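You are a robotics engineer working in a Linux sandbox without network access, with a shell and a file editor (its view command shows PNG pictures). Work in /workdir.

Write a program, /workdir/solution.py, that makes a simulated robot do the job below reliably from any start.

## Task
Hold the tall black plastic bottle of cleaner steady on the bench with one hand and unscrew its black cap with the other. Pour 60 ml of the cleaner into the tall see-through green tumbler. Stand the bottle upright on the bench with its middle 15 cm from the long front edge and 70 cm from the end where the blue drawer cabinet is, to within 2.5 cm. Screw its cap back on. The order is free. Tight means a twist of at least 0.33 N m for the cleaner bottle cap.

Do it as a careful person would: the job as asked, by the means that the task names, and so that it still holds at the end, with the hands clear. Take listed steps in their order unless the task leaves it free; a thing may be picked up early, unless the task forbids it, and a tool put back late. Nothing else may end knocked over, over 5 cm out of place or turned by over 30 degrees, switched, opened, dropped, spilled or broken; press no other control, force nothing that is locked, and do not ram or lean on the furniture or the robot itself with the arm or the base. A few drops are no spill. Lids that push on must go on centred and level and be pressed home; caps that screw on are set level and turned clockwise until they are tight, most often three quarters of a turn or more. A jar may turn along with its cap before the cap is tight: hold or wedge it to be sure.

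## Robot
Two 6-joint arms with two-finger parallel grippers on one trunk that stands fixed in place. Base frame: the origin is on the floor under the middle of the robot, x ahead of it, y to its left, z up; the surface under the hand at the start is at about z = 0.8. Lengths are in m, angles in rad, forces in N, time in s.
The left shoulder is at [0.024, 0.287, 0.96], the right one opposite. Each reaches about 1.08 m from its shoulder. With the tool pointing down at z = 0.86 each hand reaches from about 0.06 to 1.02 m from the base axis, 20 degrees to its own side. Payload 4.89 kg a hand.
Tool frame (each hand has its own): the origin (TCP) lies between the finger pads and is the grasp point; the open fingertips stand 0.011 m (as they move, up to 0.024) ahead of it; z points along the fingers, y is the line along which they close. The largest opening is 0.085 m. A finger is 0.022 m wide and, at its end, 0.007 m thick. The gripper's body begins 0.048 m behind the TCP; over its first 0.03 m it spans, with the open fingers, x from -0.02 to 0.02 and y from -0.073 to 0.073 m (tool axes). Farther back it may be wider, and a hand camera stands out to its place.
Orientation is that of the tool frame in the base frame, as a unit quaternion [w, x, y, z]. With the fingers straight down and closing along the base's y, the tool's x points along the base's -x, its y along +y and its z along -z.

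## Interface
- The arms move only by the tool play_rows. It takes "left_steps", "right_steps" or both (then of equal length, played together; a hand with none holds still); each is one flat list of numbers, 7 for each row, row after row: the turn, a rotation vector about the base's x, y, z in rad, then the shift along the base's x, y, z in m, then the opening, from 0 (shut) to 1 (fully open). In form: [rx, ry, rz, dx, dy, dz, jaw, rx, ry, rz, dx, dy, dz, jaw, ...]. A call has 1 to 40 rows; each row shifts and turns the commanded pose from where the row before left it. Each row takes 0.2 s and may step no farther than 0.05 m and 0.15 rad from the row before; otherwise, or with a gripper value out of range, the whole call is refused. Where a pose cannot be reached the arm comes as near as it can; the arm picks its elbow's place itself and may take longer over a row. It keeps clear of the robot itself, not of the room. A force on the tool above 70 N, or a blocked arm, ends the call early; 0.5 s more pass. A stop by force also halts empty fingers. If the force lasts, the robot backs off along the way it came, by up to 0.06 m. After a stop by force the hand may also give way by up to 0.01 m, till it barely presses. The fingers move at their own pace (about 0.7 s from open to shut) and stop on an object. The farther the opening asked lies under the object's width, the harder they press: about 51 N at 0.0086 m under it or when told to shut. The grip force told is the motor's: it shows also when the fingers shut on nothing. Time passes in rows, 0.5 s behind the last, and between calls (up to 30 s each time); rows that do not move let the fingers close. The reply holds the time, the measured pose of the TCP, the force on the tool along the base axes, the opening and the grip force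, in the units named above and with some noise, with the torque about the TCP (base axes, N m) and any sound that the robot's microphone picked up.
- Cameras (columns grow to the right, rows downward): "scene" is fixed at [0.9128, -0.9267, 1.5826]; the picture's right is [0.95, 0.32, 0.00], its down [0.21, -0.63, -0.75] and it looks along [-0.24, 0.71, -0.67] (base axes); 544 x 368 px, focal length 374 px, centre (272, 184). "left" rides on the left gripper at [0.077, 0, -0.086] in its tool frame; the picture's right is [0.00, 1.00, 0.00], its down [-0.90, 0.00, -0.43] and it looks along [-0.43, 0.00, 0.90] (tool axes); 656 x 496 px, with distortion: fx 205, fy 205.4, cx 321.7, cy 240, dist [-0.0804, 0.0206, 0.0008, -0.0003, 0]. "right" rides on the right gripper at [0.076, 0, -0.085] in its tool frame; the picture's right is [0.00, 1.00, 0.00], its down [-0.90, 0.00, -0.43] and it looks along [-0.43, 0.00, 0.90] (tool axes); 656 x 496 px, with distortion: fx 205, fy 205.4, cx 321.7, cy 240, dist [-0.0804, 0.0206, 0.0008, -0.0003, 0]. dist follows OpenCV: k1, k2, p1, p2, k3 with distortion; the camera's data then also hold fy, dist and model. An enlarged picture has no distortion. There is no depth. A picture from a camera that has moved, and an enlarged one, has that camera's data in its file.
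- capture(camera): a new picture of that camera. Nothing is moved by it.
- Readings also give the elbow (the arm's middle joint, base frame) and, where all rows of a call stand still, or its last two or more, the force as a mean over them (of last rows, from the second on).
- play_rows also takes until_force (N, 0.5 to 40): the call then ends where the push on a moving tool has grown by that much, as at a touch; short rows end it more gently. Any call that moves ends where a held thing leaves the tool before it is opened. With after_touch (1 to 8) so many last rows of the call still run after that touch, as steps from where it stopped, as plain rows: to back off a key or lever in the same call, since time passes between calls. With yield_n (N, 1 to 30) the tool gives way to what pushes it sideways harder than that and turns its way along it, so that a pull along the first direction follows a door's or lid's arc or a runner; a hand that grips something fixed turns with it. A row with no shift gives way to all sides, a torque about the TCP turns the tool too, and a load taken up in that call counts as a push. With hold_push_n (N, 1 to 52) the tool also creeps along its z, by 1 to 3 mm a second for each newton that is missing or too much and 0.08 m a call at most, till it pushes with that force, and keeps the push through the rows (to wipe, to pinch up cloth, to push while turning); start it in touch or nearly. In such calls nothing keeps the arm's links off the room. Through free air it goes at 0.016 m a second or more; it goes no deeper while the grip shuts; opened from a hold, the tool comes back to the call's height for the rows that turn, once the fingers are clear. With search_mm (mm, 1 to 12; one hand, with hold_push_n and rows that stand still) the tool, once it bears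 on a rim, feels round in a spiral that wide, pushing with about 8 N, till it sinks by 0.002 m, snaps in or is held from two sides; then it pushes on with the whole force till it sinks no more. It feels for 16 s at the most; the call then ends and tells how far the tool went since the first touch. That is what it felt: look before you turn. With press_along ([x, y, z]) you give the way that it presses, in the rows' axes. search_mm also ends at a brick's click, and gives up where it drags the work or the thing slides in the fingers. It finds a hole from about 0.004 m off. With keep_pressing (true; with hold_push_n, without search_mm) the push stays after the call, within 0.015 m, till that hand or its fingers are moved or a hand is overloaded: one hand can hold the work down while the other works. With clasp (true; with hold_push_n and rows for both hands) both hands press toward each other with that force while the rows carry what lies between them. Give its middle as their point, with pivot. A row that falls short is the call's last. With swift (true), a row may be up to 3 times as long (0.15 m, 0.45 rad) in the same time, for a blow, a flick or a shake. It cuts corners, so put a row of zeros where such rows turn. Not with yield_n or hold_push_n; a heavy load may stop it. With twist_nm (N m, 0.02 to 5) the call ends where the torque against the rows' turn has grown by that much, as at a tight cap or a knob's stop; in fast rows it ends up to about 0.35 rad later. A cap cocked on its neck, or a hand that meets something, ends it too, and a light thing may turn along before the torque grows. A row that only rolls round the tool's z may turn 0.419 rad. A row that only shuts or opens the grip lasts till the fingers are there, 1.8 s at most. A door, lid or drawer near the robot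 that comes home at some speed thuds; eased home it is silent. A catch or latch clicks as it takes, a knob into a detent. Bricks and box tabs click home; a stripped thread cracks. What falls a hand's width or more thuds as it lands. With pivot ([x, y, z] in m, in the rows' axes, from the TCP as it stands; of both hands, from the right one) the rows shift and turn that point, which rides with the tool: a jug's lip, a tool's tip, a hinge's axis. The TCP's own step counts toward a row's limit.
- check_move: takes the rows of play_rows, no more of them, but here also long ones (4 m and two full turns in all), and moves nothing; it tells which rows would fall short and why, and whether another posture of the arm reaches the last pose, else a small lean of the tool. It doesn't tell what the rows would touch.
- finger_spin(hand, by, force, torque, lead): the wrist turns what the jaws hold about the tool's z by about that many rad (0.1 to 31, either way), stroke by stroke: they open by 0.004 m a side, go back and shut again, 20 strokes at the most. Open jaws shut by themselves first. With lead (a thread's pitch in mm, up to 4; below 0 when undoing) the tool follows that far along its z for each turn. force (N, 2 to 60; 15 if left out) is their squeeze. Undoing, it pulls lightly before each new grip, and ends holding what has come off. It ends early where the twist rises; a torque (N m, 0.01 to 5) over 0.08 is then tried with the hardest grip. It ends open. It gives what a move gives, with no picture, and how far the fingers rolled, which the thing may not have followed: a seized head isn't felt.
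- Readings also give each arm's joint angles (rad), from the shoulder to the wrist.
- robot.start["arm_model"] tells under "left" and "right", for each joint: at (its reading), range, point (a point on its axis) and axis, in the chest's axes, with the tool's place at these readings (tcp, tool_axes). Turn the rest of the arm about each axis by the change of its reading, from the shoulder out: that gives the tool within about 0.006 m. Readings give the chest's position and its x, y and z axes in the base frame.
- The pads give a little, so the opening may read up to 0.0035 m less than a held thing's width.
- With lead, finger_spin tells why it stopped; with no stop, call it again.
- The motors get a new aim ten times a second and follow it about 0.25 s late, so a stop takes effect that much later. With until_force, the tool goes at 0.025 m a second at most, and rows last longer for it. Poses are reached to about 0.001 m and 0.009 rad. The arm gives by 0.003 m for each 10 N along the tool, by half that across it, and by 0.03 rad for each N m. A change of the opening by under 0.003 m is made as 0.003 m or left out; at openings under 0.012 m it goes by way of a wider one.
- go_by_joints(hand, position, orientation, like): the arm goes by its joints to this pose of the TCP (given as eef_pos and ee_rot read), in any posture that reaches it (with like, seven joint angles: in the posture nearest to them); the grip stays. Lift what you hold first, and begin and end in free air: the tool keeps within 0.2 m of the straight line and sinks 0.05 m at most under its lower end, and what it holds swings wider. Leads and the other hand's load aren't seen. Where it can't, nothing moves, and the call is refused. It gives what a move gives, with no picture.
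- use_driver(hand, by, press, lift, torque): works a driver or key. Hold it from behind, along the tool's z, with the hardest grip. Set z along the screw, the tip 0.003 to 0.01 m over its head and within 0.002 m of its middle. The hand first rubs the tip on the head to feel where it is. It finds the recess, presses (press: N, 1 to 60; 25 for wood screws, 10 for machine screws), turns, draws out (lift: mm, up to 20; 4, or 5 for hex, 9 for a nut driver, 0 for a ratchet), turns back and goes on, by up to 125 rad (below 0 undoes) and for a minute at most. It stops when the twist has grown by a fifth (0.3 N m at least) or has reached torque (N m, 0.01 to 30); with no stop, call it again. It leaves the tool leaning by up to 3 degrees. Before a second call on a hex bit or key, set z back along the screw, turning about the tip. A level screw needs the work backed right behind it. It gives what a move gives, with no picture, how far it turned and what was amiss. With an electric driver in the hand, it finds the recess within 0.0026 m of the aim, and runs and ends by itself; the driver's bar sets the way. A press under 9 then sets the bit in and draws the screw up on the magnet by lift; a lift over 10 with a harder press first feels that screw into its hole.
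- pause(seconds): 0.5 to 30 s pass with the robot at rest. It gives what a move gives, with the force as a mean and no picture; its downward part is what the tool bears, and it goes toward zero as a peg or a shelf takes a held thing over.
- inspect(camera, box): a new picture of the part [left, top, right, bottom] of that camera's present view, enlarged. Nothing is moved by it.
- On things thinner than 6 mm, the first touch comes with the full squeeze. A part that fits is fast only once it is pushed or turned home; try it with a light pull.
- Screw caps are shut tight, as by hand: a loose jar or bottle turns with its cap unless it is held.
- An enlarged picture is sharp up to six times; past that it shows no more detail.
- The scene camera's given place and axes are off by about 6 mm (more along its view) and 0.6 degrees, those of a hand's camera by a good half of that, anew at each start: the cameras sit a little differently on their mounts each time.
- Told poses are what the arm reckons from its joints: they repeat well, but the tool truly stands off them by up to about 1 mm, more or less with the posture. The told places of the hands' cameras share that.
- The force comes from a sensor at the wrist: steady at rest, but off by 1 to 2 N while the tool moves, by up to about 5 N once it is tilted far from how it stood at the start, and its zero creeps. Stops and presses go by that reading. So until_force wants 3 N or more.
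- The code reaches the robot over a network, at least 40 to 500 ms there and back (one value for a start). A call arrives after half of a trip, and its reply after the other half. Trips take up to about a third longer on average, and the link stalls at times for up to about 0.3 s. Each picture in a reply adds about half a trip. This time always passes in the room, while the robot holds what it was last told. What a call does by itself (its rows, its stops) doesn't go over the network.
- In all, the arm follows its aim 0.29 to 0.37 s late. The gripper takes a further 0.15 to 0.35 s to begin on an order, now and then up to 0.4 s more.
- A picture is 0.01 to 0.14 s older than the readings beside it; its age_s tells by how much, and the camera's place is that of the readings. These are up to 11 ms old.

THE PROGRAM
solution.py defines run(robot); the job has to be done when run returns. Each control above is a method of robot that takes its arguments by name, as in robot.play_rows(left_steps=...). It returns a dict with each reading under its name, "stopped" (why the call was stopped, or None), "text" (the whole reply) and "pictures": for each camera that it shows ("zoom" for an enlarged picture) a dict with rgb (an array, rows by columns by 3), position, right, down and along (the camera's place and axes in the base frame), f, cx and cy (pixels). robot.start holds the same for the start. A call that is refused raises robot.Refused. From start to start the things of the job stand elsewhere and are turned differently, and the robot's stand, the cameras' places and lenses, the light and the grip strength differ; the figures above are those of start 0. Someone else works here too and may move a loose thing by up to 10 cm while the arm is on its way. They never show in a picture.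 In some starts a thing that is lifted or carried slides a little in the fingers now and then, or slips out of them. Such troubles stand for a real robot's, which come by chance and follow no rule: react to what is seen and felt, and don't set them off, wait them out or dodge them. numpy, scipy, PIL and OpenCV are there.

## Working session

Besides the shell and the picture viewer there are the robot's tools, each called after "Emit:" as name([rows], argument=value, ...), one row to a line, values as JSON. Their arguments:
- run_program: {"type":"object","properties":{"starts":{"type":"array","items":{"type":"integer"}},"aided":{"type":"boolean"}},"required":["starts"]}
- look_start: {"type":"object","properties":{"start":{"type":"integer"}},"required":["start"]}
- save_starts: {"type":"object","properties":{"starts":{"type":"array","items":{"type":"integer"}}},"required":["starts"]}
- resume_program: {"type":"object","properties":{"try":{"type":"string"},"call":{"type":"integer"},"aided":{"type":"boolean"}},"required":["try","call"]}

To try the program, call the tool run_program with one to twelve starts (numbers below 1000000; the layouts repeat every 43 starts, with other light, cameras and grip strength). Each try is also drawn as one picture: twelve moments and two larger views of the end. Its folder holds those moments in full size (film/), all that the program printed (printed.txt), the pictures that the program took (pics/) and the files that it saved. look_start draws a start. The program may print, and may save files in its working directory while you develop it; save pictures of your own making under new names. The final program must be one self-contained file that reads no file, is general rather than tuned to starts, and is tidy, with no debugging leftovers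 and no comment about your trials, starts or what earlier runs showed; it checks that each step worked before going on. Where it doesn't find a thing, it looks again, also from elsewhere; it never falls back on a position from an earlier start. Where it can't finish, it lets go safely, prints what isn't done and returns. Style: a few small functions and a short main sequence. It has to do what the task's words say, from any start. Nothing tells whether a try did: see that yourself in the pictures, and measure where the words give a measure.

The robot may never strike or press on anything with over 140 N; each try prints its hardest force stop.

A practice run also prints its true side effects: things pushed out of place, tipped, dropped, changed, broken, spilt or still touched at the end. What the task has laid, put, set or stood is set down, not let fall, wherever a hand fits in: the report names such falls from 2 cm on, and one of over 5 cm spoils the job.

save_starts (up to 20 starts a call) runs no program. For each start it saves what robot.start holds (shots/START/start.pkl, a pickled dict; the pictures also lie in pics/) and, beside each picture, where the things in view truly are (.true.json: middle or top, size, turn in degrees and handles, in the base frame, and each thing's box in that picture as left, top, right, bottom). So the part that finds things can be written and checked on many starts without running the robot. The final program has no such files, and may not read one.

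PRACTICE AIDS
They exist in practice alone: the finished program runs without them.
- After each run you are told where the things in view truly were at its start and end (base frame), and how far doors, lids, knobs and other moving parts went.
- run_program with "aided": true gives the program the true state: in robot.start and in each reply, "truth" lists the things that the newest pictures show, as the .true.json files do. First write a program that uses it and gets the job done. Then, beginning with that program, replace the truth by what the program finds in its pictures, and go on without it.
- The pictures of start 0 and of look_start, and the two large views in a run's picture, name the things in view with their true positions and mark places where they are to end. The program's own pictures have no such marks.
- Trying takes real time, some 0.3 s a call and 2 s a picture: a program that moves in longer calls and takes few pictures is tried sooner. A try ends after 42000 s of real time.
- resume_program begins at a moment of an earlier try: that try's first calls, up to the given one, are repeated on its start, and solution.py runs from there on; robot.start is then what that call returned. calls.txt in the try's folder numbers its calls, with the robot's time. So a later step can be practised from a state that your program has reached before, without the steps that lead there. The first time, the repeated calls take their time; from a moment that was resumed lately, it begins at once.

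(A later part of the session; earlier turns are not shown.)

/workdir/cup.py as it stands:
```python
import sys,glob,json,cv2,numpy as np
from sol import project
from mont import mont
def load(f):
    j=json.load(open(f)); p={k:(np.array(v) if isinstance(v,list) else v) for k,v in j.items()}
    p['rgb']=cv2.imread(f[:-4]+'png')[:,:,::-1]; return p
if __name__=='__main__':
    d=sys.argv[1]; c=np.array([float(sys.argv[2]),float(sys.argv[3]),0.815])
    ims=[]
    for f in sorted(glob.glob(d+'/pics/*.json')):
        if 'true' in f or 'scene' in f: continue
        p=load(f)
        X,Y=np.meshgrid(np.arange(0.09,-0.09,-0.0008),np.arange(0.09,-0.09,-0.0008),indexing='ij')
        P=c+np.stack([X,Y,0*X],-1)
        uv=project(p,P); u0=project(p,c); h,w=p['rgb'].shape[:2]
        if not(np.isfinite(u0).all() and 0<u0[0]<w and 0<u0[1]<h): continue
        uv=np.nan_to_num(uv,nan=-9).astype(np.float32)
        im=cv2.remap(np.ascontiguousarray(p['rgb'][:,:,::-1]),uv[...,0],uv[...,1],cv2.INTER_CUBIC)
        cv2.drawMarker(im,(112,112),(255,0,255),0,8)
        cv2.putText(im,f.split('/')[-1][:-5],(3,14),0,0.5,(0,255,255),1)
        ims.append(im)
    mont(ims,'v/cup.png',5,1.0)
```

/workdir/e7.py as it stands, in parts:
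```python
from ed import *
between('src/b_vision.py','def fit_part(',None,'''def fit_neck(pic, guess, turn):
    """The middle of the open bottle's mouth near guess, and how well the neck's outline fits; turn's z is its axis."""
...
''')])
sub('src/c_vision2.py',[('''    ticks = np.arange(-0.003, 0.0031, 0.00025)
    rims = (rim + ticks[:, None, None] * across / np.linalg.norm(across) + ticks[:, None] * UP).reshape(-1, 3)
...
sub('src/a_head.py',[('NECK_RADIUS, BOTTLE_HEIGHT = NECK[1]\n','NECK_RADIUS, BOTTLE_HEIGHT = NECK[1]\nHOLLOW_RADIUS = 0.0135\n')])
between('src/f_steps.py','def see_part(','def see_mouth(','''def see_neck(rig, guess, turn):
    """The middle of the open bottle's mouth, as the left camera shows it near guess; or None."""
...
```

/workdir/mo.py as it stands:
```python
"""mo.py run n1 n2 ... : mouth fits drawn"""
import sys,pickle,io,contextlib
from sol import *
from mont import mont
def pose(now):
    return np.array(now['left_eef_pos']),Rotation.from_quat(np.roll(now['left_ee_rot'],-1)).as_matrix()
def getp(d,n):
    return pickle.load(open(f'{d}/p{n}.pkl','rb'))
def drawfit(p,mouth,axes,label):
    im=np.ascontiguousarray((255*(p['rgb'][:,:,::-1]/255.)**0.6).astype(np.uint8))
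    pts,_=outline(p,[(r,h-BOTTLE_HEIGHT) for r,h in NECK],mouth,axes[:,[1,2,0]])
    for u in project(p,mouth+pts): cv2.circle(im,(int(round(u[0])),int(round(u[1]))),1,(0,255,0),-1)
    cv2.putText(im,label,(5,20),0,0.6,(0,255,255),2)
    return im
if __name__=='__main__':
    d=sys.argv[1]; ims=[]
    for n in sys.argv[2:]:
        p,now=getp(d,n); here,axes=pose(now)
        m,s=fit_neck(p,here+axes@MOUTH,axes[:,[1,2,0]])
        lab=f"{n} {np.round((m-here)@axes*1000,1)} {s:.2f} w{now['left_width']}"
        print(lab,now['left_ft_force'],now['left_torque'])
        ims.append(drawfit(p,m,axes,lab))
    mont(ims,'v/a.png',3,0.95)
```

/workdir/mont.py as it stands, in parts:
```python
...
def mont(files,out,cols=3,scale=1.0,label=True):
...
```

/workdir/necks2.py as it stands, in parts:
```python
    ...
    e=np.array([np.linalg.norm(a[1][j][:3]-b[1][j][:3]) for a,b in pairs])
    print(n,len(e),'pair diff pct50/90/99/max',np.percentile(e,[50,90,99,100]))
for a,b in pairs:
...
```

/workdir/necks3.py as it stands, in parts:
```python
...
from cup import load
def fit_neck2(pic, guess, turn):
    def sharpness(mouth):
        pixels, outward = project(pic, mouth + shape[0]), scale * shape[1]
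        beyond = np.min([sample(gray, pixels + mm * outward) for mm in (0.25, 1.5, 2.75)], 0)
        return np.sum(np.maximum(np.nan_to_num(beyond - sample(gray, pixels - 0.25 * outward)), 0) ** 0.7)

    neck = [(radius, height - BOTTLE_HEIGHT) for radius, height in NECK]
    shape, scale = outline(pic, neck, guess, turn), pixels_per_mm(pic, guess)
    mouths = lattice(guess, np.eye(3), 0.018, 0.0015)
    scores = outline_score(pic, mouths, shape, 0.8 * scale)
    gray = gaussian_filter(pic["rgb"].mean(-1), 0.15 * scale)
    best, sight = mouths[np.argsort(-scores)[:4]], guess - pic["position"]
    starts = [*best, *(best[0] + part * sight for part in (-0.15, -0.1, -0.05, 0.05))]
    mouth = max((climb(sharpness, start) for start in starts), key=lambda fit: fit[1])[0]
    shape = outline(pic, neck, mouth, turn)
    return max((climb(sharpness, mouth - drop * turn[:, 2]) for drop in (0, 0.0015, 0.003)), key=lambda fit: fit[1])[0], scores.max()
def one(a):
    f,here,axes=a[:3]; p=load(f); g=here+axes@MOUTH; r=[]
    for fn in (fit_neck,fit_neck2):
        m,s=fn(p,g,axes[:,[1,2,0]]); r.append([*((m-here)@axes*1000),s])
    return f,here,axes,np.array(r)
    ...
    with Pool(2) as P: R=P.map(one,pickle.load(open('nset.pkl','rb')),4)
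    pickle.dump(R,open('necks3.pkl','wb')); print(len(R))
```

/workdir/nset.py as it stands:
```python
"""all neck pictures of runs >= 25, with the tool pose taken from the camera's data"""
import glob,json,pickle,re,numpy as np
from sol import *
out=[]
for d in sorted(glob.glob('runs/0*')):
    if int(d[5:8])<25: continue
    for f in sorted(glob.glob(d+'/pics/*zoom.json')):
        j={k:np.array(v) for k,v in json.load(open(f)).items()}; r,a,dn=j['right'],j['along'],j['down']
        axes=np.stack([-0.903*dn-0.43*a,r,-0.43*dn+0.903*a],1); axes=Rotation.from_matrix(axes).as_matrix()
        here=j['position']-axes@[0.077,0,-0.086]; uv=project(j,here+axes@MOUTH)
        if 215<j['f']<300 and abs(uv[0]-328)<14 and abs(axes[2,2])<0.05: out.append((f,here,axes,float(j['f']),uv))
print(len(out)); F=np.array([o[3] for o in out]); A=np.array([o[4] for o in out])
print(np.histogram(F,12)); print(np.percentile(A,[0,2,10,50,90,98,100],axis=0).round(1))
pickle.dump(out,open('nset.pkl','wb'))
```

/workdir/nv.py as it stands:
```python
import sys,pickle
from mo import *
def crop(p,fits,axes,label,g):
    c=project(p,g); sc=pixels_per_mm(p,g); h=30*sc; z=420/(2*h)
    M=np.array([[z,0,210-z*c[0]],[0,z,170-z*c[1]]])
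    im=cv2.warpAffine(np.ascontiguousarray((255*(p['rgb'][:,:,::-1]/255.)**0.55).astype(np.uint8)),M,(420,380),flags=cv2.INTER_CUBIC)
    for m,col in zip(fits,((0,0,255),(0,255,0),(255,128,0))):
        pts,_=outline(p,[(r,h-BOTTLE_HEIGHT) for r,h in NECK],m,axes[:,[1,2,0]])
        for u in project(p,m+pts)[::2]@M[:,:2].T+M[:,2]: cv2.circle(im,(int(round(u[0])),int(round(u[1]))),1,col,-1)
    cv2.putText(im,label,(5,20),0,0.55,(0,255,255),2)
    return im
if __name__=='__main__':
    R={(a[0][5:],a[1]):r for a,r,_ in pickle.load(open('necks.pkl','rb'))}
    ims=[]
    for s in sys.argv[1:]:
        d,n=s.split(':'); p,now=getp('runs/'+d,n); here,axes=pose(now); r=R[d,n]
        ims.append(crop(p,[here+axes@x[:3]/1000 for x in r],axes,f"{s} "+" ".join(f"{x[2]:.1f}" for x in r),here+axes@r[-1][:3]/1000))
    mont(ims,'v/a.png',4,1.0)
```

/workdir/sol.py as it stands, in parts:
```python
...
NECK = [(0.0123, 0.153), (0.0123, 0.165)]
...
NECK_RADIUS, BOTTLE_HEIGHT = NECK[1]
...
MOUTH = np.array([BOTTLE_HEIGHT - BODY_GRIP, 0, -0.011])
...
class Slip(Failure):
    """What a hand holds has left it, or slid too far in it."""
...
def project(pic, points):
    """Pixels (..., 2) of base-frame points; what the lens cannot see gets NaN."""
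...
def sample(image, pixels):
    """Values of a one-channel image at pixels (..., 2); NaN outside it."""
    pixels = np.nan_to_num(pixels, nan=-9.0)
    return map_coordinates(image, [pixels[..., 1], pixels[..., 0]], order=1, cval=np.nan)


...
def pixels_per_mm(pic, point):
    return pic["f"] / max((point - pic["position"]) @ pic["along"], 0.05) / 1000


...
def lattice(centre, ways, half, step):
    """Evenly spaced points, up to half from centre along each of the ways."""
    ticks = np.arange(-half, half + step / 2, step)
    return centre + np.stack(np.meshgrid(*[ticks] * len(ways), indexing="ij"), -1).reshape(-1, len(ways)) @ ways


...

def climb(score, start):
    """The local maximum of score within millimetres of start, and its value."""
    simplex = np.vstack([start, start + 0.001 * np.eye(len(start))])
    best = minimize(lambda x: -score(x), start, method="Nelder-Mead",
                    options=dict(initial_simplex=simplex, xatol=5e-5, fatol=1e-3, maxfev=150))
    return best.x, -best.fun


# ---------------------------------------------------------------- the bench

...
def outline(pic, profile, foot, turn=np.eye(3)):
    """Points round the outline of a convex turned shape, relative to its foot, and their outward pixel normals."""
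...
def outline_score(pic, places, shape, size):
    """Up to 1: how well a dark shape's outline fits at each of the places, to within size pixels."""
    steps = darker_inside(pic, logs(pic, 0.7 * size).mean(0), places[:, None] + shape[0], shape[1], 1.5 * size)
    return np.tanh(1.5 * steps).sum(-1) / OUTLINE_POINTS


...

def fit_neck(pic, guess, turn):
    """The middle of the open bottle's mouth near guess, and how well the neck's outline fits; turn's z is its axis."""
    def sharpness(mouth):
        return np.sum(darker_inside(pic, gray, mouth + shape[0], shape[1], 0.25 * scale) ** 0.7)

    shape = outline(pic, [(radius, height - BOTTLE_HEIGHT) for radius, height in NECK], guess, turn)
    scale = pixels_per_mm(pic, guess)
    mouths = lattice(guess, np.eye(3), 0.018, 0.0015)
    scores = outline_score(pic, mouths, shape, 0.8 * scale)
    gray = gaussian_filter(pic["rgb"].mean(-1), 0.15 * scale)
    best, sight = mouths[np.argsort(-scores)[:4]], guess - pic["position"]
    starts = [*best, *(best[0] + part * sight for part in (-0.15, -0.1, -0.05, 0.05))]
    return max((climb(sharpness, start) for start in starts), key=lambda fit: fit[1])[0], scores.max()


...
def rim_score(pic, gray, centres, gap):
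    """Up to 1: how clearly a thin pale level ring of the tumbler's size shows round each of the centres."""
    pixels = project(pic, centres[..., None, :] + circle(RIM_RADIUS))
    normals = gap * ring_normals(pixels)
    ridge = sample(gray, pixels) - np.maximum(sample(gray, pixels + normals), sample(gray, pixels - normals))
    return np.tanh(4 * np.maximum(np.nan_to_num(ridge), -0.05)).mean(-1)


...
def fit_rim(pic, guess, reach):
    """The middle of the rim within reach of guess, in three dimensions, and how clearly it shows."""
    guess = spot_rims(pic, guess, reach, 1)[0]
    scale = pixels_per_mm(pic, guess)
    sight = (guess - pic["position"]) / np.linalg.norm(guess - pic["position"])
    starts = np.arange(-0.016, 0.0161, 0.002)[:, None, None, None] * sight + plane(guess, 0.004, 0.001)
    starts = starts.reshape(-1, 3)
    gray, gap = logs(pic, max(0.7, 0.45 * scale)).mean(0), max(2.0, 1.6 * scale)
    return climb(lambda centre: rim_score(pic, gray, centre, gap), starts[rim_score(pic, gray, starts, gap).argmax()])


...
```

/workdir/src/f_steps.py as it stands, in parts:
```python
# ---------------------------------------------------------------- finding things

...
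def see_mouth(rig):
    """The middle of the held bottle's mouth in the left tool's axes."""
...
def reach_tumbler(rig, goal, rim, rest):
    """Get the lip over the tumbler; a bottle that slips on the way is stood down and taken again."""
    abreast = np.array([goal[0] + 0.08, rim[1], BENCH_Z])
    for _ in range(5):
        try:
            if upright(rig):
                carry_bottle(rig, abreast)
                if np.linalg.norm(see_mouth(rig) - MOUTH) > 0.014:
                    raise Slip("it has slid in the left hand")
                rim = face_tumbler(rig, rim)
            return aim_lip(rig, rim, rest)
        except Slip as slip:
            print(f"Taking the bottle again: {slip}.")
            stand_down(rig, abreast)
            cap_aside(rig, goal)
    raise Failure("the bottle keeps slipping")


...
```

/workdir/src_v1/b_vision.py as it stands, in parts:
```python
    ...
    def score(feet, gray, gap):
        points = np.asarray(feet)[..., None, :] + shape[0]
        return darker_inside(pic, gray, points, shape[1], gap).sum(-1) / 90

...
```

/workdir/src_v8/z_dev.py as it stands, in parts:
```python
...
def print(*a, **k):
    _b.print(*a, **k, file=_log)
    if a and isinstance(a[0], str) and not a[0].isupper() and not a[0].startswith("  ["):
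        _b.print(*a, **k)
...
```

```bash
cd /workdir; python3 - <<'E'
s=open('nset.py').read()
s=s.replace("if 215<j['f']<300 and abs(uv[0]-328)<14 and abs(axes[2,2])<0.05:","if (215<j['f']<245 and 265<uv[0]<320 and 118<uv[1]<140 or 255<j['f']<285 and axes[2,0]>0.99 and 300<uv[0]<345 and 145<uv[1]<165) and abs(axes[2,2])<0.05:")
open('nset.py','w').write(s)
E
python3 nset.py;  time OMP_NUM_THREADS=1 timeout 570 python3 necks3.py
cat > necks4.py <<'E'
import pickle,numpy as np,sys
from nv import *
from cup import load
np.set_printoptions(precision=2,suppress=True,linewidth=170)
R=pickle.load(open('necks3.pkl','rb'))
D=np.array([r[3][1]-r[3][0] for r in R]); print(len(R),'median',np.median(D,0),'mad',np.median(abs(D-np.median(D,0)),0))
ims=[]; lo,hi=float(sys.argv[1]),float(sys.argv[2])
for (f,here,axes,r),d in zip(R,D):
    if lo<np.linalg.norm(d[:3])<=hi and r[0][3]>0.4:
        lab=f.split('/')[1].replace('start','')+':'+f[-13:-10]
        print(lab,r[0],r[1],round(axes[2,0],2))
        ims.append(crop(load(f),[here+axes@x[:3]/1000 for x in r],axes,f"{lab} "+" ".join(f"{x[2]:.1f}" for x in r),here+axes@r[-1][:3]/1000))
if ims: mont(ims[:20],'v/a.png',5,0.9)
pairs=[(a,b) for a,b in zip(R,R[1:]) if a[0][:-13]==b[0][:-13] and int(b[0][-13:-10])-int(a[0][-13:-10])<=5 and min(a[3][0][3],b[3][0][3])>0.4 and a[2][2,0]<0.9]
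for j,n in enumerate(('old','new')):
    e=np.array([np.linalg.norm(a[3][j][:3]-b[3][j][:3]) for a,b in pairs]); print(n,len(e),'pair diff pct50/90/99/max',np.percentile(e,[50,90,99,100]))
E
python3 necks4.py 3.5 100
```

```text
389
(array([ 74, 112,  92,  85,   0,   0,   0,   0,   7,  16,   1,   2]), array([221.4       , 226.00833333, 230.61666667, 235.225     ,
       239.83333333, 244.44166667, 249.05      , 253.65833333,
       258.26666667, 262.875     , 267.48333333, 272.09166667,
       276.7       ]))
[[272.8 126. ]
 [282.2 127.5]
 [284.5 128.5]
 [295.5 133.1]
 [306.  137.2]
 [320.3 152.3]
 [324.9 158.3]]
389
389 median [0.   0.   0.05 0.  ] mad [0.01 0.01 0.06 0.  ]
056_127:144 [ 90.01  -3.3  -17.48   0.75] [ 88.77  -3.98 -22.82   0.75] 1.0
058_138:115 [ 89.38   0.79 -10.01   0.79] [90.12  1.39 -6.1   0.79] 1.0
058_138:137 [ 89.27   1.3  -10.49   0.8 ] [90.2   2.11 -5.56  0.8 ] 1.0
059_136:183 [ 92.97   5.09 -13.15   0.72] [94.3   6.22 -8.    0.72] 1.0
059_136:204 [ 93.19   5.2  -13.26   0.72] [94.48  6.2  -8.36  0.72] 1.0
060_232:116 [ 90.27  -0.39 -11.52   0.76] [ 89.23  -1.15 -16.38   0.76] 1.0
060_245:121 [ 99.68   1.37 -12.4    0.92] [ 96.99   0.13 -19.74   0.92] 0.22
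062_270:113 [90.95 -0.47 -3.14  0.75] [91.61  0.01  0.37  0.75] 1.0
062_277:113 [ 90.93   1.7  -11.83   0.75] [91.61  2.39 -8.43  0.75] 1.0
065_282:146 [ 87.94   3.11 -11.76   0.79] [88.82  4.04 -6.73  0.79] 1.0
065_282:153 [80.55  0.15  0.39  0.72] [ 79.38   3.42 -22.42   0.72] 0.26
065_282:156 [80.51  0.2  -0.15  0.73] [ 79.42   3.41 -22.52   0.73] 0.26
065_290:206 [92.06 -2.86 -4.89  0.72] [92.83 -2.5  -1.22  0.72] 1.0
old 181 pair diff pct50/90/99/max [0.05 0.15 5.55 7.89]
new 181 pair diff pct50/90/99/max [  0.06   0.2    5.84 338.1 ]
real	2m14.981s
user	4m5.780s
sys	0m16.332s
```

View /workdir/v/a.png

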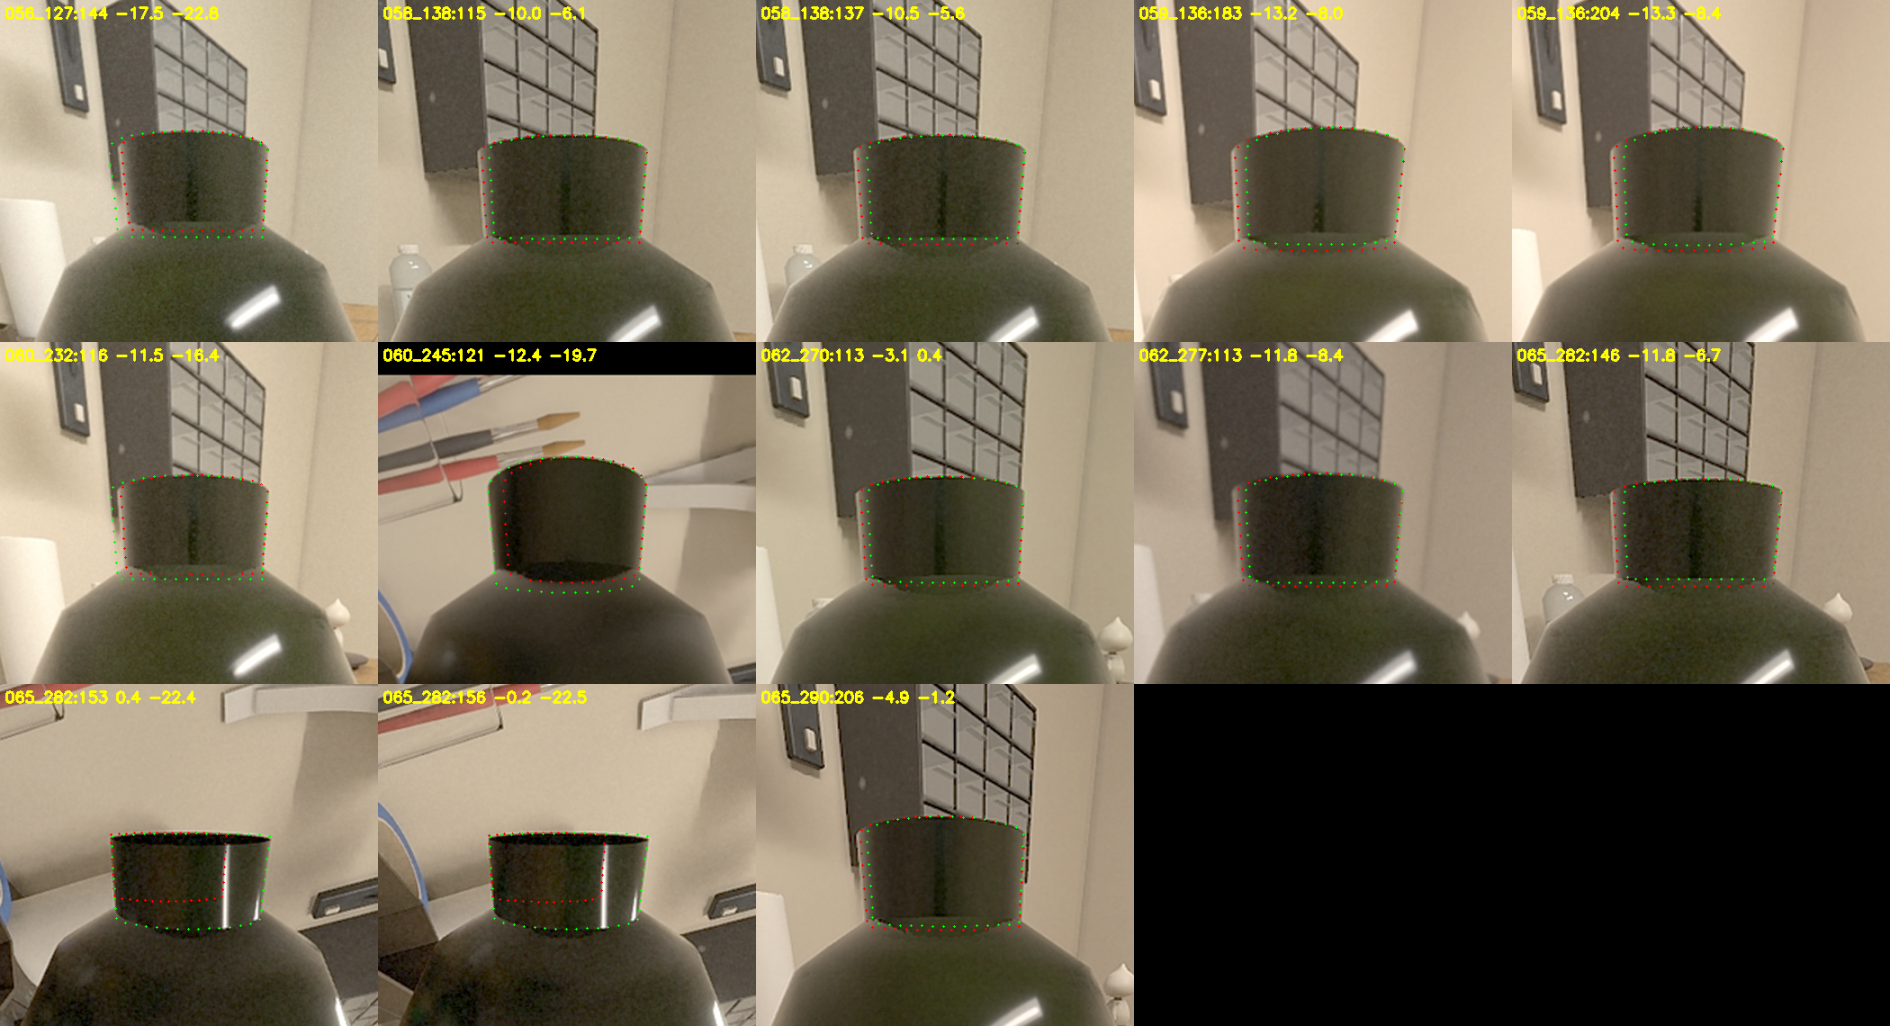

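```bash
cd /workdir; python3 - <<'E'
import pickle,numpy as np
np.set_printoptions(precision=2,suppress=True,linewidth=170)
R=pickle.load(open('necks3.pkl','rb'))
for f,h,a,r in R:
    if np.linalg.norm(r[1][:3]-r[0][:3])>50: print('wild',f,r)
pairs=[(a,b) for a,b in zip(R,R[1:]) if a[0][:-13]==b[0][:-13] and int(b[0][-13:-10])-int(a[0][-13:-10])<=5 and min(a[3][0][3],b[3][0][3])>0.4 and a[2][2,0]<0.9]
for a,b in pairs:
    if max(np.linalg.norm(a[3][j][:3]-b[3][j][:3]) for j in (0,1))>1.5: print(a[0][5:-10],b[0][-13:-10],'old',a[3][0],b[3][0],'new',a[3][1][:3],b[3][1][:3])
U=np.array([r[3][1] for r in R if r[2][2,0]>0.99]); print('upright',len(U)); print(U[np.argsort(U[:,0])])
E
python3 necks4.py 50 10000
```

```text
wild runs/049_start109/pics/227_zoom.json [[ 75.11  -1.25 -14.54   0.73]
 [ 63.81  50.58 319.35   0.73]]
037_start141/pics/114 118 old [ 91.03   4.09 -17.72   0.81] [ 90.03   3.8  -16.08   0.82] new [ 91.07   4.07 -17.57] [ 90.05   3.8  -15.93]
049_start109/pics/227 230 old [ 75.11  -1.25 -14.54   0.73] [ 75.11  -1.29 -14.5    0.72] new [ 63.81  50.58 319.35] [ 74.55  -1.25 -14.58]
050_start123/pics/130 133 old [81.92  2.44 -7.47  0.75] [ 79.32   2.49 -12.58   0.75] new [81.93  2.44 -7.38] [ 79.32   2.5  -12.51]
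060_start245/pics/121 124 old [ 99.68   1.37 -12.4    0.92] [ 97.02   0.11 -19.72   0.93] new [ 96.99   0.13 -19.74] [ 96.98   0.13 -19.7 ]
061_start221/pics/119 122 old [68.98 -1.28  0.15  0.66] [69.62 -0.44 -5.25  0.67] new [66.74 -1.38  0.86] [67.21 -0.41 -5.15]
061_start221/pics/133 136 old [69.   -1.32  0.08  0.67] [69.57 -0.49 -5.1   0.67] new [66.75 -1.42  0.61] [67.18 -0.46 -5.06]
065_start282/pics/174 177 old [ 77.94   3.07 -17.     0.72] [ 77.89   3.45 -19.72   0.73] new [ 77.9    3.42 -19.26] [ 77.9    3.42 -19.4 ]
upright 26
[[ 69.61  -4.33  -6.7    0.56]
 [ 70.36  -3.18   5.53   0.65]
 [ 80.37   1.01 -16.56   0.69]
 [ 88.77  -3.98 -22.82   0.75]
 [ 88.79  -1.38  -6.76   0.78]
 [ 88.82   4.04  -6.73   0.79]
 [ 89.17  -0.96 -16.31   0.74]
 [ 89.23  -1.15 -16.38   0.76]
 [ 89.36  -4.55  -7.86   0.74]
 [ 90.06  -0.28  -7.43   0.76]
 [ 90.12   1.39  -6.1    0.79]
 [ 90.2    2.11  -5.56   0.8 ]
 [ 90.52  -4.11 -15.16   0.74]
 [ 91.61   0.01   0.37   0.75]
 [ 91.61   2.39  -8.43   0.75]
 [ 92.04   0.76  -9.25   0.75]
 [ 92.83  -2.5   -1.22   0.72]
 [ 93.03   4.94 -16.83   0.72]
 [ 93.5    5.19 -12.68   0.75]
 [ 93.86   5.59 -13.91   0.72]
 [ 94.09   5.54 -11.37   0.73]
 [ 94.3    6.22  -8.     0.72]
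 [ 94.37  -1.05  -7.27   0.69]
 [ 94.41  -3.08 -21.06   0.69]
 [ 94.48   6.2   -8.36   0.72]
 [ 97.59  -2.1  -12.87   0.46]]
389 median [0.   0.   0.05 0.  ] mad [0.01 0.01 0.06 0.  ]
049_109:227 [ 75.11  -1.25 -14.54   0.73] [ 63.81  50.58 319.35   0.73] 0.22
old 181 pair diff pct50/90/99/max [0.05 0.15 5.55 7.89]
new 181 pair diff pct50/90/99/max [  0.06   0.2    5.84 338.1 ]
```

View /workdir/v/a.png

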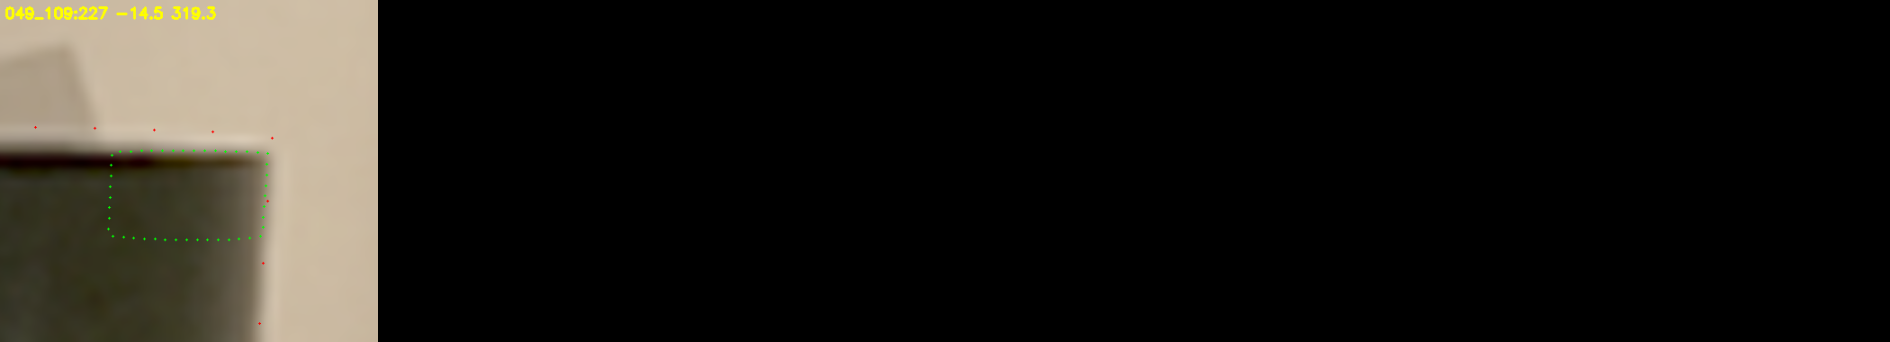

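```bash
cd /workdir; python3 - <<'E'
import glob,re,numpy as np,scipy
print(scipy.__version__)
T=[]
for f in sorted(glob.glob('runs/*/log.txt')):
    if int(f[5:8])<25: continue
    prev=0;k=0
    for l in open(f):
        m=re.match(r'dip: volume (\d+) expected ([\d.]+) level (\S+)',l)
        if m:
            v,e,lev=int(m[1]),float(m[2]),m[3]
            if lev=='None': continue
            lev=float(lev)
            if prev: T.append((e,lev-prev,prev,lev,f[5:-8]))
            prev=lev
T.sort()
for t in T[:14]: print('wanted %.1f got %.1f from %.1f to %.1f %s'%t)
A=np.array([t[:4] for t in T])
for lo,hi in ((0,10),(10,20),(20,30),(30,45)):
    m=(A[:,0]>=lo)&(A[:,0]<hi); print(lo,hi,m.sum(),'got-wanted %.1f +- %.1f'%((A[m,1]-A[m,0]).mean(),(A[m,1]-A[m,0]).std()),'final %.1f'%A[m,3].mean())
E
```

```text
1.16.1
wanted 3.1 got 5.7 from 56.4 to 62.1 029_start27
wanted 3.4 got 2.7 from 56.1 to 58.8 036_start38
wanted 3.7 got 7.1 from 55.8 to 62.9 029_start26
wanted 3.9 got 7.6 from 55.6 to 63.2 025_start16
wanted 4.2 got 7.3 from 55.3 to 62.6 029_start36
wanted 4.6 got 7.9 from 56.4 to 64.3 065_start291
wanted 6.1 got 7.5 from 53.4 to 61.0 025_start25
wanted 6.6 got 5.9 from 52.9 to 58.8 025_start23
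wanted 6.8 got 6.4 from 52.7 to 59.1 047_start100
wanted 11.0 got 9.5 from 48.5 to 58.0 036_start41
wanted 11.8 got 11.3 from 47.7 to 59.1 029_start34
wanted 14.0 got 14.4 from 45.5 to 59.9 029_start30
wanted 15.0 got 14.2 from 46.0 to 60.2 049_start109
wanted 16.3 got 18.0 from 43.2 to 61.3 036_start39
0 10 9 got-wanted 1.8 +- 1.8 final 61.4
10 20 8 got-wanted -0.4 +- 1.2 final 59.7
20 30 28 got-wanted -1.5 +- 1.5 final 58.6
30 45 16 got-wanted -1.1 +- 2.3 final 58.9
```

```bash
cd /workdir; cp sol.py sol_v9.py; python3 - <<'E'
f='src/b_vision.py'; s=open(f).read()
old=s[s.index('def climb('):s.index('# ---------------------------------------------------------------- the bench')]
new='''def climb(score, starts):
    """The highest of the local maxima of score that lie within millimetres of the starts, and its value."""
    fits = [minimize(lambda x: -score(x), start, method="Nelder-Mead", bounds=start[:, None] + [-0.008, 0.008],
                     options=dict(initial_simplex=start + 0.001 * np.eye(4, 3, -1), xatol=5e-5, fatol=1e-3, maxfev=150))
            for start in starts]
    best = min(fits, key=lambda fit: fit.fun)
    return best.x, -best.fun


'''
s=s.replace(old,new); open(f,'w').write(s)
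import glob
for f in ('src/b_vision.py','src/c_vision2.py'):
    s=open(f).read()
    if 'def fit_neck' in s:
        a=s.index('def fit_neck('); b=s.find('# ------',a); b=len(s) if b<0 else b
        s=s[:a]+'''def neck_sharpness(pic, gray, points, outward):
    """How sharply the picture turns light at the outline points, and stays so, which it does not at a glint."""
    pixels = project(pic, points)
    beyond = np.min([sample(gray, pixels + mm * outward) for mm in (0.25, 1.5, 2.75)], 0)
    return np.sum(np.maximum(np.nan_to_num(beyond - sample(gray, pixels - 0.25 * outward)), 0) ** 0.7)


def fit_neck(pic, guess, turn):
    """The middle of the open bottle's mouth near guess, and how well the neck's outline fits; turn's z is its axis."""
    def refine(near, starts):
        points, normals = outline(pic, neck, near, turn)
        return climb(lambda mouth: neck_sharpness(pic, gray, mouth + points, scale * normals), starts)[0]

    neck, scale = [(radius, height - BOTTLE_HEIGHT) for radius, height in NECK], pixels_per_mm(pic, guess)
    mouths = lattice(guess, np.eye(3), 0.018, 0.0015)
    scores = outline_score(pic, mouths, outline(pic, neck, guess, turn), 0.8 * scale)
    gray = gaussian_filter(pic["rgb"].mean(-1), 0.15 * scale)
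    best, sight = mouths[np.argsort(-scores)[:4]], guess - pic["position"]
    mouth = refine(guess, [*best, *(best[0] + part * sight for part in (-0.15, -0.1, -0.05, 0.05))])
    return refine(mouth, [mouth - drop * turn[:, 2] for drop in (0, 0.0015, 0.003)]), scores.max()


'''+s[b:]
    s=s.replace('''    return climb(lambda centre: rim_score(pic, gray, centre, gap), starts[rim_score(pic, gray, starts, gap).argmax()])
''','''    return climb(lambda centre: rim_score(pic, gray, centre, gap), [starts[rim_score(pic, gray, starts, gap).argmax()]])
''')
    open(f,'w').write(s)
f='src/f_steps.py'; s=open(f).read()
s=s.replace('''                if np.linalg.norm(see_mouth(rig) - MOUTH) > 0.014:
                    raise Slip("it has slid in the left hand")''','''                if see_mouth(rig)[0] < MOUTH[0] - 0.012:
                    raise Slip("it has slid down in the left hand")''')
open(f,'w').write(s)
E
sh build.sh final; diff final_v9.py solution.py; awk 'length>120' solution.py; cp final_v8.py solution.py
python3 - <<'E'
s=open('/workdir/necks3.py').read()
a=s.index('def fit_neck2'); b=s.index('def one')
s=s[:a]+'import sol_v9\n'+s[b:]
s=s.replace('(fit_neck,fit_neck2)','(sol_v9.fit_neck,fit_neck)')
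open('/workdir/necks3.py','w').write(s)
E
time OMP_NUM_THREADS=1 timeout 570 python3 necks3.py; python3 necks4.py 1.5 10000
```

```text
123,127c123,128
< def climb(score, start):
<     """The local maximum of score within millimetres of start, and its value."""
<     simplex = np.vstack([start, start + 0.001 * np.eye(len(start))])
<     best = minimize(lambda x: -score(x), start, method="Nelder-Mead",
<                     options=dict(initial_simplex=simplex, xatol=5e-5, fatol=1e-3, maxfev=150))
---
> def climb(score, starts):
>     """The highest of the local maxima of score that lie within millimetres of the starts, and its value."""
>     fits = [minimize(lambda x: -score(x), start, method="Nelder-Mead", bounds=start[:, None] + [-0.008, 0.008],
>                      options=dict(initial_simplex=start + 0.001 * np.eye(4, 3, -1), xatol=5e-5, fatol=1e-3, maxfev=150))
>             for start in starts]
>     best = min(fits, key=lambda fit: fit.fun)
239a241,247
> def neck_sharpness(pic, gray, points, outward):
>     """How sharply the picture turns light at the outline points, and stays so, which it does not at a glint."""
>     pixels = project(pic, points)
>     beyond = np.min([sample(gray, pixels + mm * outward) for mm in (0.25, 1.5, 2.75)], 0)
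>     return np.sum(np.maximum(np.nan_to_num(beyond - sample(gray, pixels - 0.25 * outward)), 0) ** 0.7)
> 
> 
242,243c250,252
<     def sharpness(mouth):
<         return np.sum(darker_inside(pic, gray, mouth + shape[0], shape[1], 0.25 * scale) ** 0.7)
---
>     def refine(near, starts):
>         points, normals = outline(pic, neck, near, turn)
>         return climb(lambda mouth: neck_sharpness(pic, gray, mouth + points, scale * normals), starts)[0]
245,246c254
<     shape = outline(pic, [(radius, height - BOTTLE_HEIGHT) for radius, height in NECK], guess, turn)
<     scale = pixels_per_mm(pic, guess)
---
>     neck, scale = [(radius, height - BOTTLE_HEIGHT) for radius, height in NECK], pixels_per_mm(pic, guess)
248c256
<     scores = outline_score(pic, mouths, shape, 0.8 * scale)
---
>     scores = outline_score(pic, mouths, outline(pic, neck, guess, turn), 0.8 * scale)
251,252c259,260
<     starts = [*best, *(best[0] + part * sight for part in (-0.15, -0.1, -0.05, 0.05))]
<     return max((climb(sharpness, start) for start in starts), key=lambda fit: fit[1])[0], scores.max()
---
>     mouth = refine(guess, [*best, *(best[0] + part * sight for part in (-0.15, -0.1, -0.05, 0.05))])
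>     return refine(mouth, [mouth - drop * turn[:, 2] for drop in (0, 0.0015, 0.003)]), scores.max()
282c290
<     return climb(lambda centre: rim_score(pic, gray, centre, gap), starts[rim_score(pic, gray, starts, gap).argmax()])
---
>     return climb(lambda centre: rim_score(pic, gray, centre, gap), [starts[rim_score(pic, gray, starts, gap).argmax()]])
948,949c956,957
<                 if np.linalg.norm(see_mouth(rig) - MOUTH) > 0.014:
<                     raise Slip("it has slid in the left hand")
---
>                 if see_mouth(rig)[0] < MOUTH[0] - 0.012:
>                     raise Slip("it has slid down in the left hand")
389
389 median [0.   0.   0.05 0.  ] mad [0.01 0.01 0.06 0.  ]
056_127:120 [71.43 -4.27 -6.79  0.56] [69.61 -4.33 -6.7   0.56] 1.0
056_127:144 [ 90.01  -3.3  -17.48   0.75] [ 88.77  -3.98 -22.82   0.75] 1.0
057_136:117 [ 93.04   4.98 -16.83   0.72] [ 93.86   5.59 -13.91   0.72] 1.0
058_138:115 [ 89.38   0.79 -10.01   0.79] [90.12  1.39 -6.1   0.79] 1.0
058_138:137 [ 89.27   1.3  -10.49   0.8 ] [90.2   2.11 -5.56  0.8 ] 1.0
059_136:161 [ 93.32   4.96 -14.2    0.73] [ 94.09   5.54 -11.37   0.73] 1.0
059_136:183 [ 92.97   5.09 -13.15   0.72] [94.3   6.22 -8.    0.72] 1.0
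059_136:204 [ 93.19   5.2  -13.26   0.72] [94.48  6.2  -8.36  0.72] 1.0
060_221:386 [89.76 -0.52 -9.17  0.76] [90.06 -0.28 -7.43  0.76] 1.0
060_226:111 [ 91.7    0.38 -11.15   0.75] [92.04  0.76 -9.25  0.75] 1.0
060_232:116 [ 90.27  -0.39 -11.52   0.76] [ 89.23  -1.15 -16.38   0.76] 1.0
060_245:121 [ 99.68   1.37 -12.4    0.92] [ 96.99   0.13 -19.74   0.92] 0.22
061_221:119 [68.98 -1.28  0.15  0.66] [66.74 -1.38  0.86  0.66] 0.22
061_221:122 [69.62 -0.44 -5.25  0.67] [67.21 -0.41 -5.15  0.67] 0.22
061_221:133 [69.   -1.32  0.08  0.67] [66.75 -1.42  0.61  0.67] 0.22
061_221:136 [69.57 -0.49 -5.1   0.67] [67.18 -0.46 -5.06  0.67] 0.22
062_270:113 [90.95 -0.47 -3.14  0.75] [91.61  0.01  0.37  0.75] 1.0
062_276:113 [93.87 -1.31 -9.29  0.69] [94.37 -1.05 -7.27  0.69] 1.0
062_277:113 [ 90.93   1.7  -11.83   0.75] [91.61  2.39 -8.43  0.75] 1.0
065_281:147 [69.78 -1.48 -4.73  0.71] [67.55 -1.59 -3.72  0.71] 0.23
065_281:151 [69.73 -1.55 -4.29  0.71] [67.47 -1.55 -3.65  0.71] 0.23
065_281:161 [69.8  -1.5  -4.89  0.71] [67.6  -1.61 -3.91  0.71] 0.22
065_281:165 [69.76 -1.55 -4.5   0.69] [67.49 -1.58 -3.69  0.69] 0.22
065_282:146 [ 87.94   3.11 -11.76   0.79] [88.82  4.04 -6.73  0.79] 1.0
065_282:153 [80.55  0.15  0.39  0.72] [ 79.55   2.97 -19.3    0.72] 0.26
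065_282:156 [80.51  0.2  -0.15  0.73] [ 79.57   2.95 -19.34   0.73] 0.26
065_282:174 [ 77.94   3.07 -17.     0.72] [ 77.9    3.42 -19.26   0.72] 0.25
065_290:187 [71.92 -2.97  2.93  0.65] [70.36 -3.18  5.53  0.65] 1.0
065_290:206 [92.06 -2.86 -4.89  0.72] [92.83 -2.5  -1.22  0.72] 1.0
065_291:140 [ 95.17  -3.67 -18.84   0.69] [ 94.38  -3.1  -21.06   0.69] 1.0
old 181 pair diff pct50/90/99/max [0.05 0.15 5.55 7.89]
new 181 pair diff pct50/90/99/max [0.06 0.2  5.76 6.1 ]
real	2m18.874s
user	4m14.262s
sys	0m16.504s
```

```bash
cd /workdir; python3 - <<'E'
for f in ('src/b_vision.py','src/c_vision2.py'):
    s=open(f).read()
    if 'def fit_neck' in s:
        a=s.index('def fit_neck('); b=s.find('# ------',a); b=len(s) if b<0 else b
        s=s[:a]+'''def fit_neck(pic, guess, turn):
    """The middle of the open bottle's mouth near guess, and how well the neck's outline fits.

    The columns of turn point across the picture, away from the camera and along the bottle.
    """
    def best_at(depth):
        mouths = lattice(guess + depth * turn[:, 1], turn.T[[0, 2]], 0.0255, 0.0015)
        scores = outline_score(pic, mouths, outline(pic, neck, guess, turn), 0.8 * scale)
        return mouths[scores.argmax()], scores.max()

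    def refine(near, starts):
        points, normals = outline(pic, neck, near, turn)
        return climb(lambda mouth: neck_sharpness(pic, gray, mouth + points, scale * normals), starts)[0]

    neck, scale = [(radius, height - BOTTLE_HEIGHT) for radius, height in NECK], pixels_per_mm(pic, guess)
    gray = gaussian_filter(pic["rgb"].mean(-1), 0.15 * scale)
    rough, fits = zip(*map(best_at, np.linspace(-0.018, 0.018, 9)))
    mouth = refine(guess, rough)
    return refine(mouth, [mouth - drop * turn[:, 2] for drop in (0, 0.0015, 0.003)]), max(fits)


'''+s[b:]
        open(f,'w').write(s)
E
sh build.sh final; awk 'length>120' solution.py; cp final_v8.py solution.py
time OMP_NUM_THREADS=1 timeout 570 python3 necks3.py; python3 necks4.py 1.5 10000 | awk '$NF!="1.0"'; python3 - <<'E'
import pickle,numpy as np
np.set_printoptions(precision=2,suppress=True,linewidth=170)
R=pickle.load(open('/workdir/necks3.pkl','rb'))
S=np.array([r[3][:,3] for r in R]); print('scores',S[np.argsort(S[:,1])][:14].T)
U=np.array([r[3].ravel() for r in R if r[2][2,0]>0.99]); print(U[np.argsort(U[:,4])])
E
python3 necks4.py 2.2 10000 >/dev/null
```

```text
389
389 median [ 0.    0.    0.05 -0.  ] mad [0.01 0.01 0.06 0.01]
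060_245:121 [ 99.68   1.37 -12.4    0.92] [ 97.04   0.12 -19.62   0.93] 0.22
061_221:119 [68.98 -1.28  0.15  0.66] [66.74 -1.38  0.86  0.74] 0.22
061_221:122 [69.62 -0.44 -5.25  0.67] [67.21 -0.41 -5.14  0.73] 0.22
061_221:133 [69.   -1.32  0.08  0.67] [66.75 -1.42  0.61  0.74] 0.22
061_221:136 [69.57 -0.49 -5.1   0.67] [67.18 -0.46 -5.07  0.74] 0.22
065_281:147 [69.78 -1.48 -4.73  0.71] [67.55 -1.59 -3.72  0.72] 0.23
065_281:151 [69.73 -1.55 -4.29  0.71] [67.47 -1.55 -3.64  0.71] 0.23
065_281:161 [69.8  -1.5  -4.89  0.71] [67.6  -1.61 -3.91  0.71] 0.22
065_281:165 [69.76 -1.55 -4.5   0.69] [67.49 -1.58 -3.69  0.69] 0.22
065_282:153 [80.55  0.15  0.39  0.72] [ 79.38   3.42 -22.42   0.72] 0.26
065_282:156 [80.51  0.2  -0.15  0.73] [ 79.42   3.41 -22.52   0.72] 0.26
065_282:174 [ 77.94   3.07 -17.     0.72] [ 77.9    3.42 -19.26   0.71] 0.25
old 181 pair diff pct50/90/99/max [0.05 0.15 5.55 7.89]
new 181 pair diff pct50/90/99/max [0.06 0.2  5.76 6.1 ]
scores [[0.36 0.69 0.46 0.56 0.69 0.69 0.65 0.69 0.73 0.73 0.72 0.72 0.72 0.73]
 [0.48 0.67 0.68 0.68 0.69 0.69 0.69 0.69 0.71 0.71 0.71 0.71 0.71 0.71]]
[[ 97.44  -2.1  -13.01   0.46  66.87  -0.76  -0.22   0.68]
 [ 71.43  -4.27  -6.79   0.56  68.95  -3.39   3.24   0.68]
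 [ 71.92  -2.97   2.93   0.65  70.37  -3.18   5.53   0.69]
 [ 80.33   1.04 -17.19   0.69  80.37   1.01 -16.56   0.69]
 [ 88.87  -1.34  -6.55   0.78  88.77  -1.37  -6.86   0.77]
 [ 90.01  -3.3  -17.48   0.75  88.77  -3.98 -22.82   0.74]
 [ 87.94   3.11 -11.76   0.79  88.82   4.03  -6.73   0.78]
 [ 89.17  -0.96 -16.35   0.74  89.17  -0.97 -16.31   0.73]
 [ 90.27  -0.39 -11.52   0.76  89.22  -1.15 -16.38   0.76]
 [ 89.47  -4.55  -7.8    0.74  89.36  -4.55  -7.86   0.73]
 [ 91.7    0.38 -11.15   0.75  89.87  -0.89 -18.99   0.72]
 [ 89.76  -0.52  -9.17   0.76  90.06  -0.28  -7.43   0.74]
 [ 89.38   0.79 -10.01   0.79  90.07   1.35  -6.42   0.79]
 [ 89.27   1.3  -10.49   0.8   90.2    2.11  -5.56   0.79]
 [ 90.56  -4.2  -15.09   0.74  90.52  -4.11 -15.16   0.74]
 [ 92.06  -2.86  -4.89   0.72  90.98  -3.48  -9.8    0.72]
 [ 90.95  -0.47  -3.14   0.75  91.61   0.01   0.36   0.75]
 [ 90.93   1.7  -11.83   0.75  91.68   2.43  -8.15   0.74]
 [ 93.87  -1.31  -9.29   0.69  92.26  -2.19 -15.39   0.69]
 [ 93.02   4.99 -16.87   0.72  93.03   4.94 -16.83   0.71]
 [ 93.26   5.01 -13.6    0.75  93.5    5.18 -12.68   0.72]
 [ 93.04   4.98 -16.83   0.72  93.86   5.59 -13.91   0.71]
 [ 93.32   4.96 -14.2    0.73  94.08   5.54 -11.37   0.71]
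 [ 92.97   5.09 -13.15   0.72  94.3    6.22  -8.     0.72]
 [ 95.17  -3.67 -18.84   0.69  94.41  -3.08 -21.06   0.67]
 [ 93.19   5.2  -13.26   0.72  94.48   6.2   -8.36   0.71]]
real	2m41.911s
user	4m56.893s
sys	0m17.551s
```

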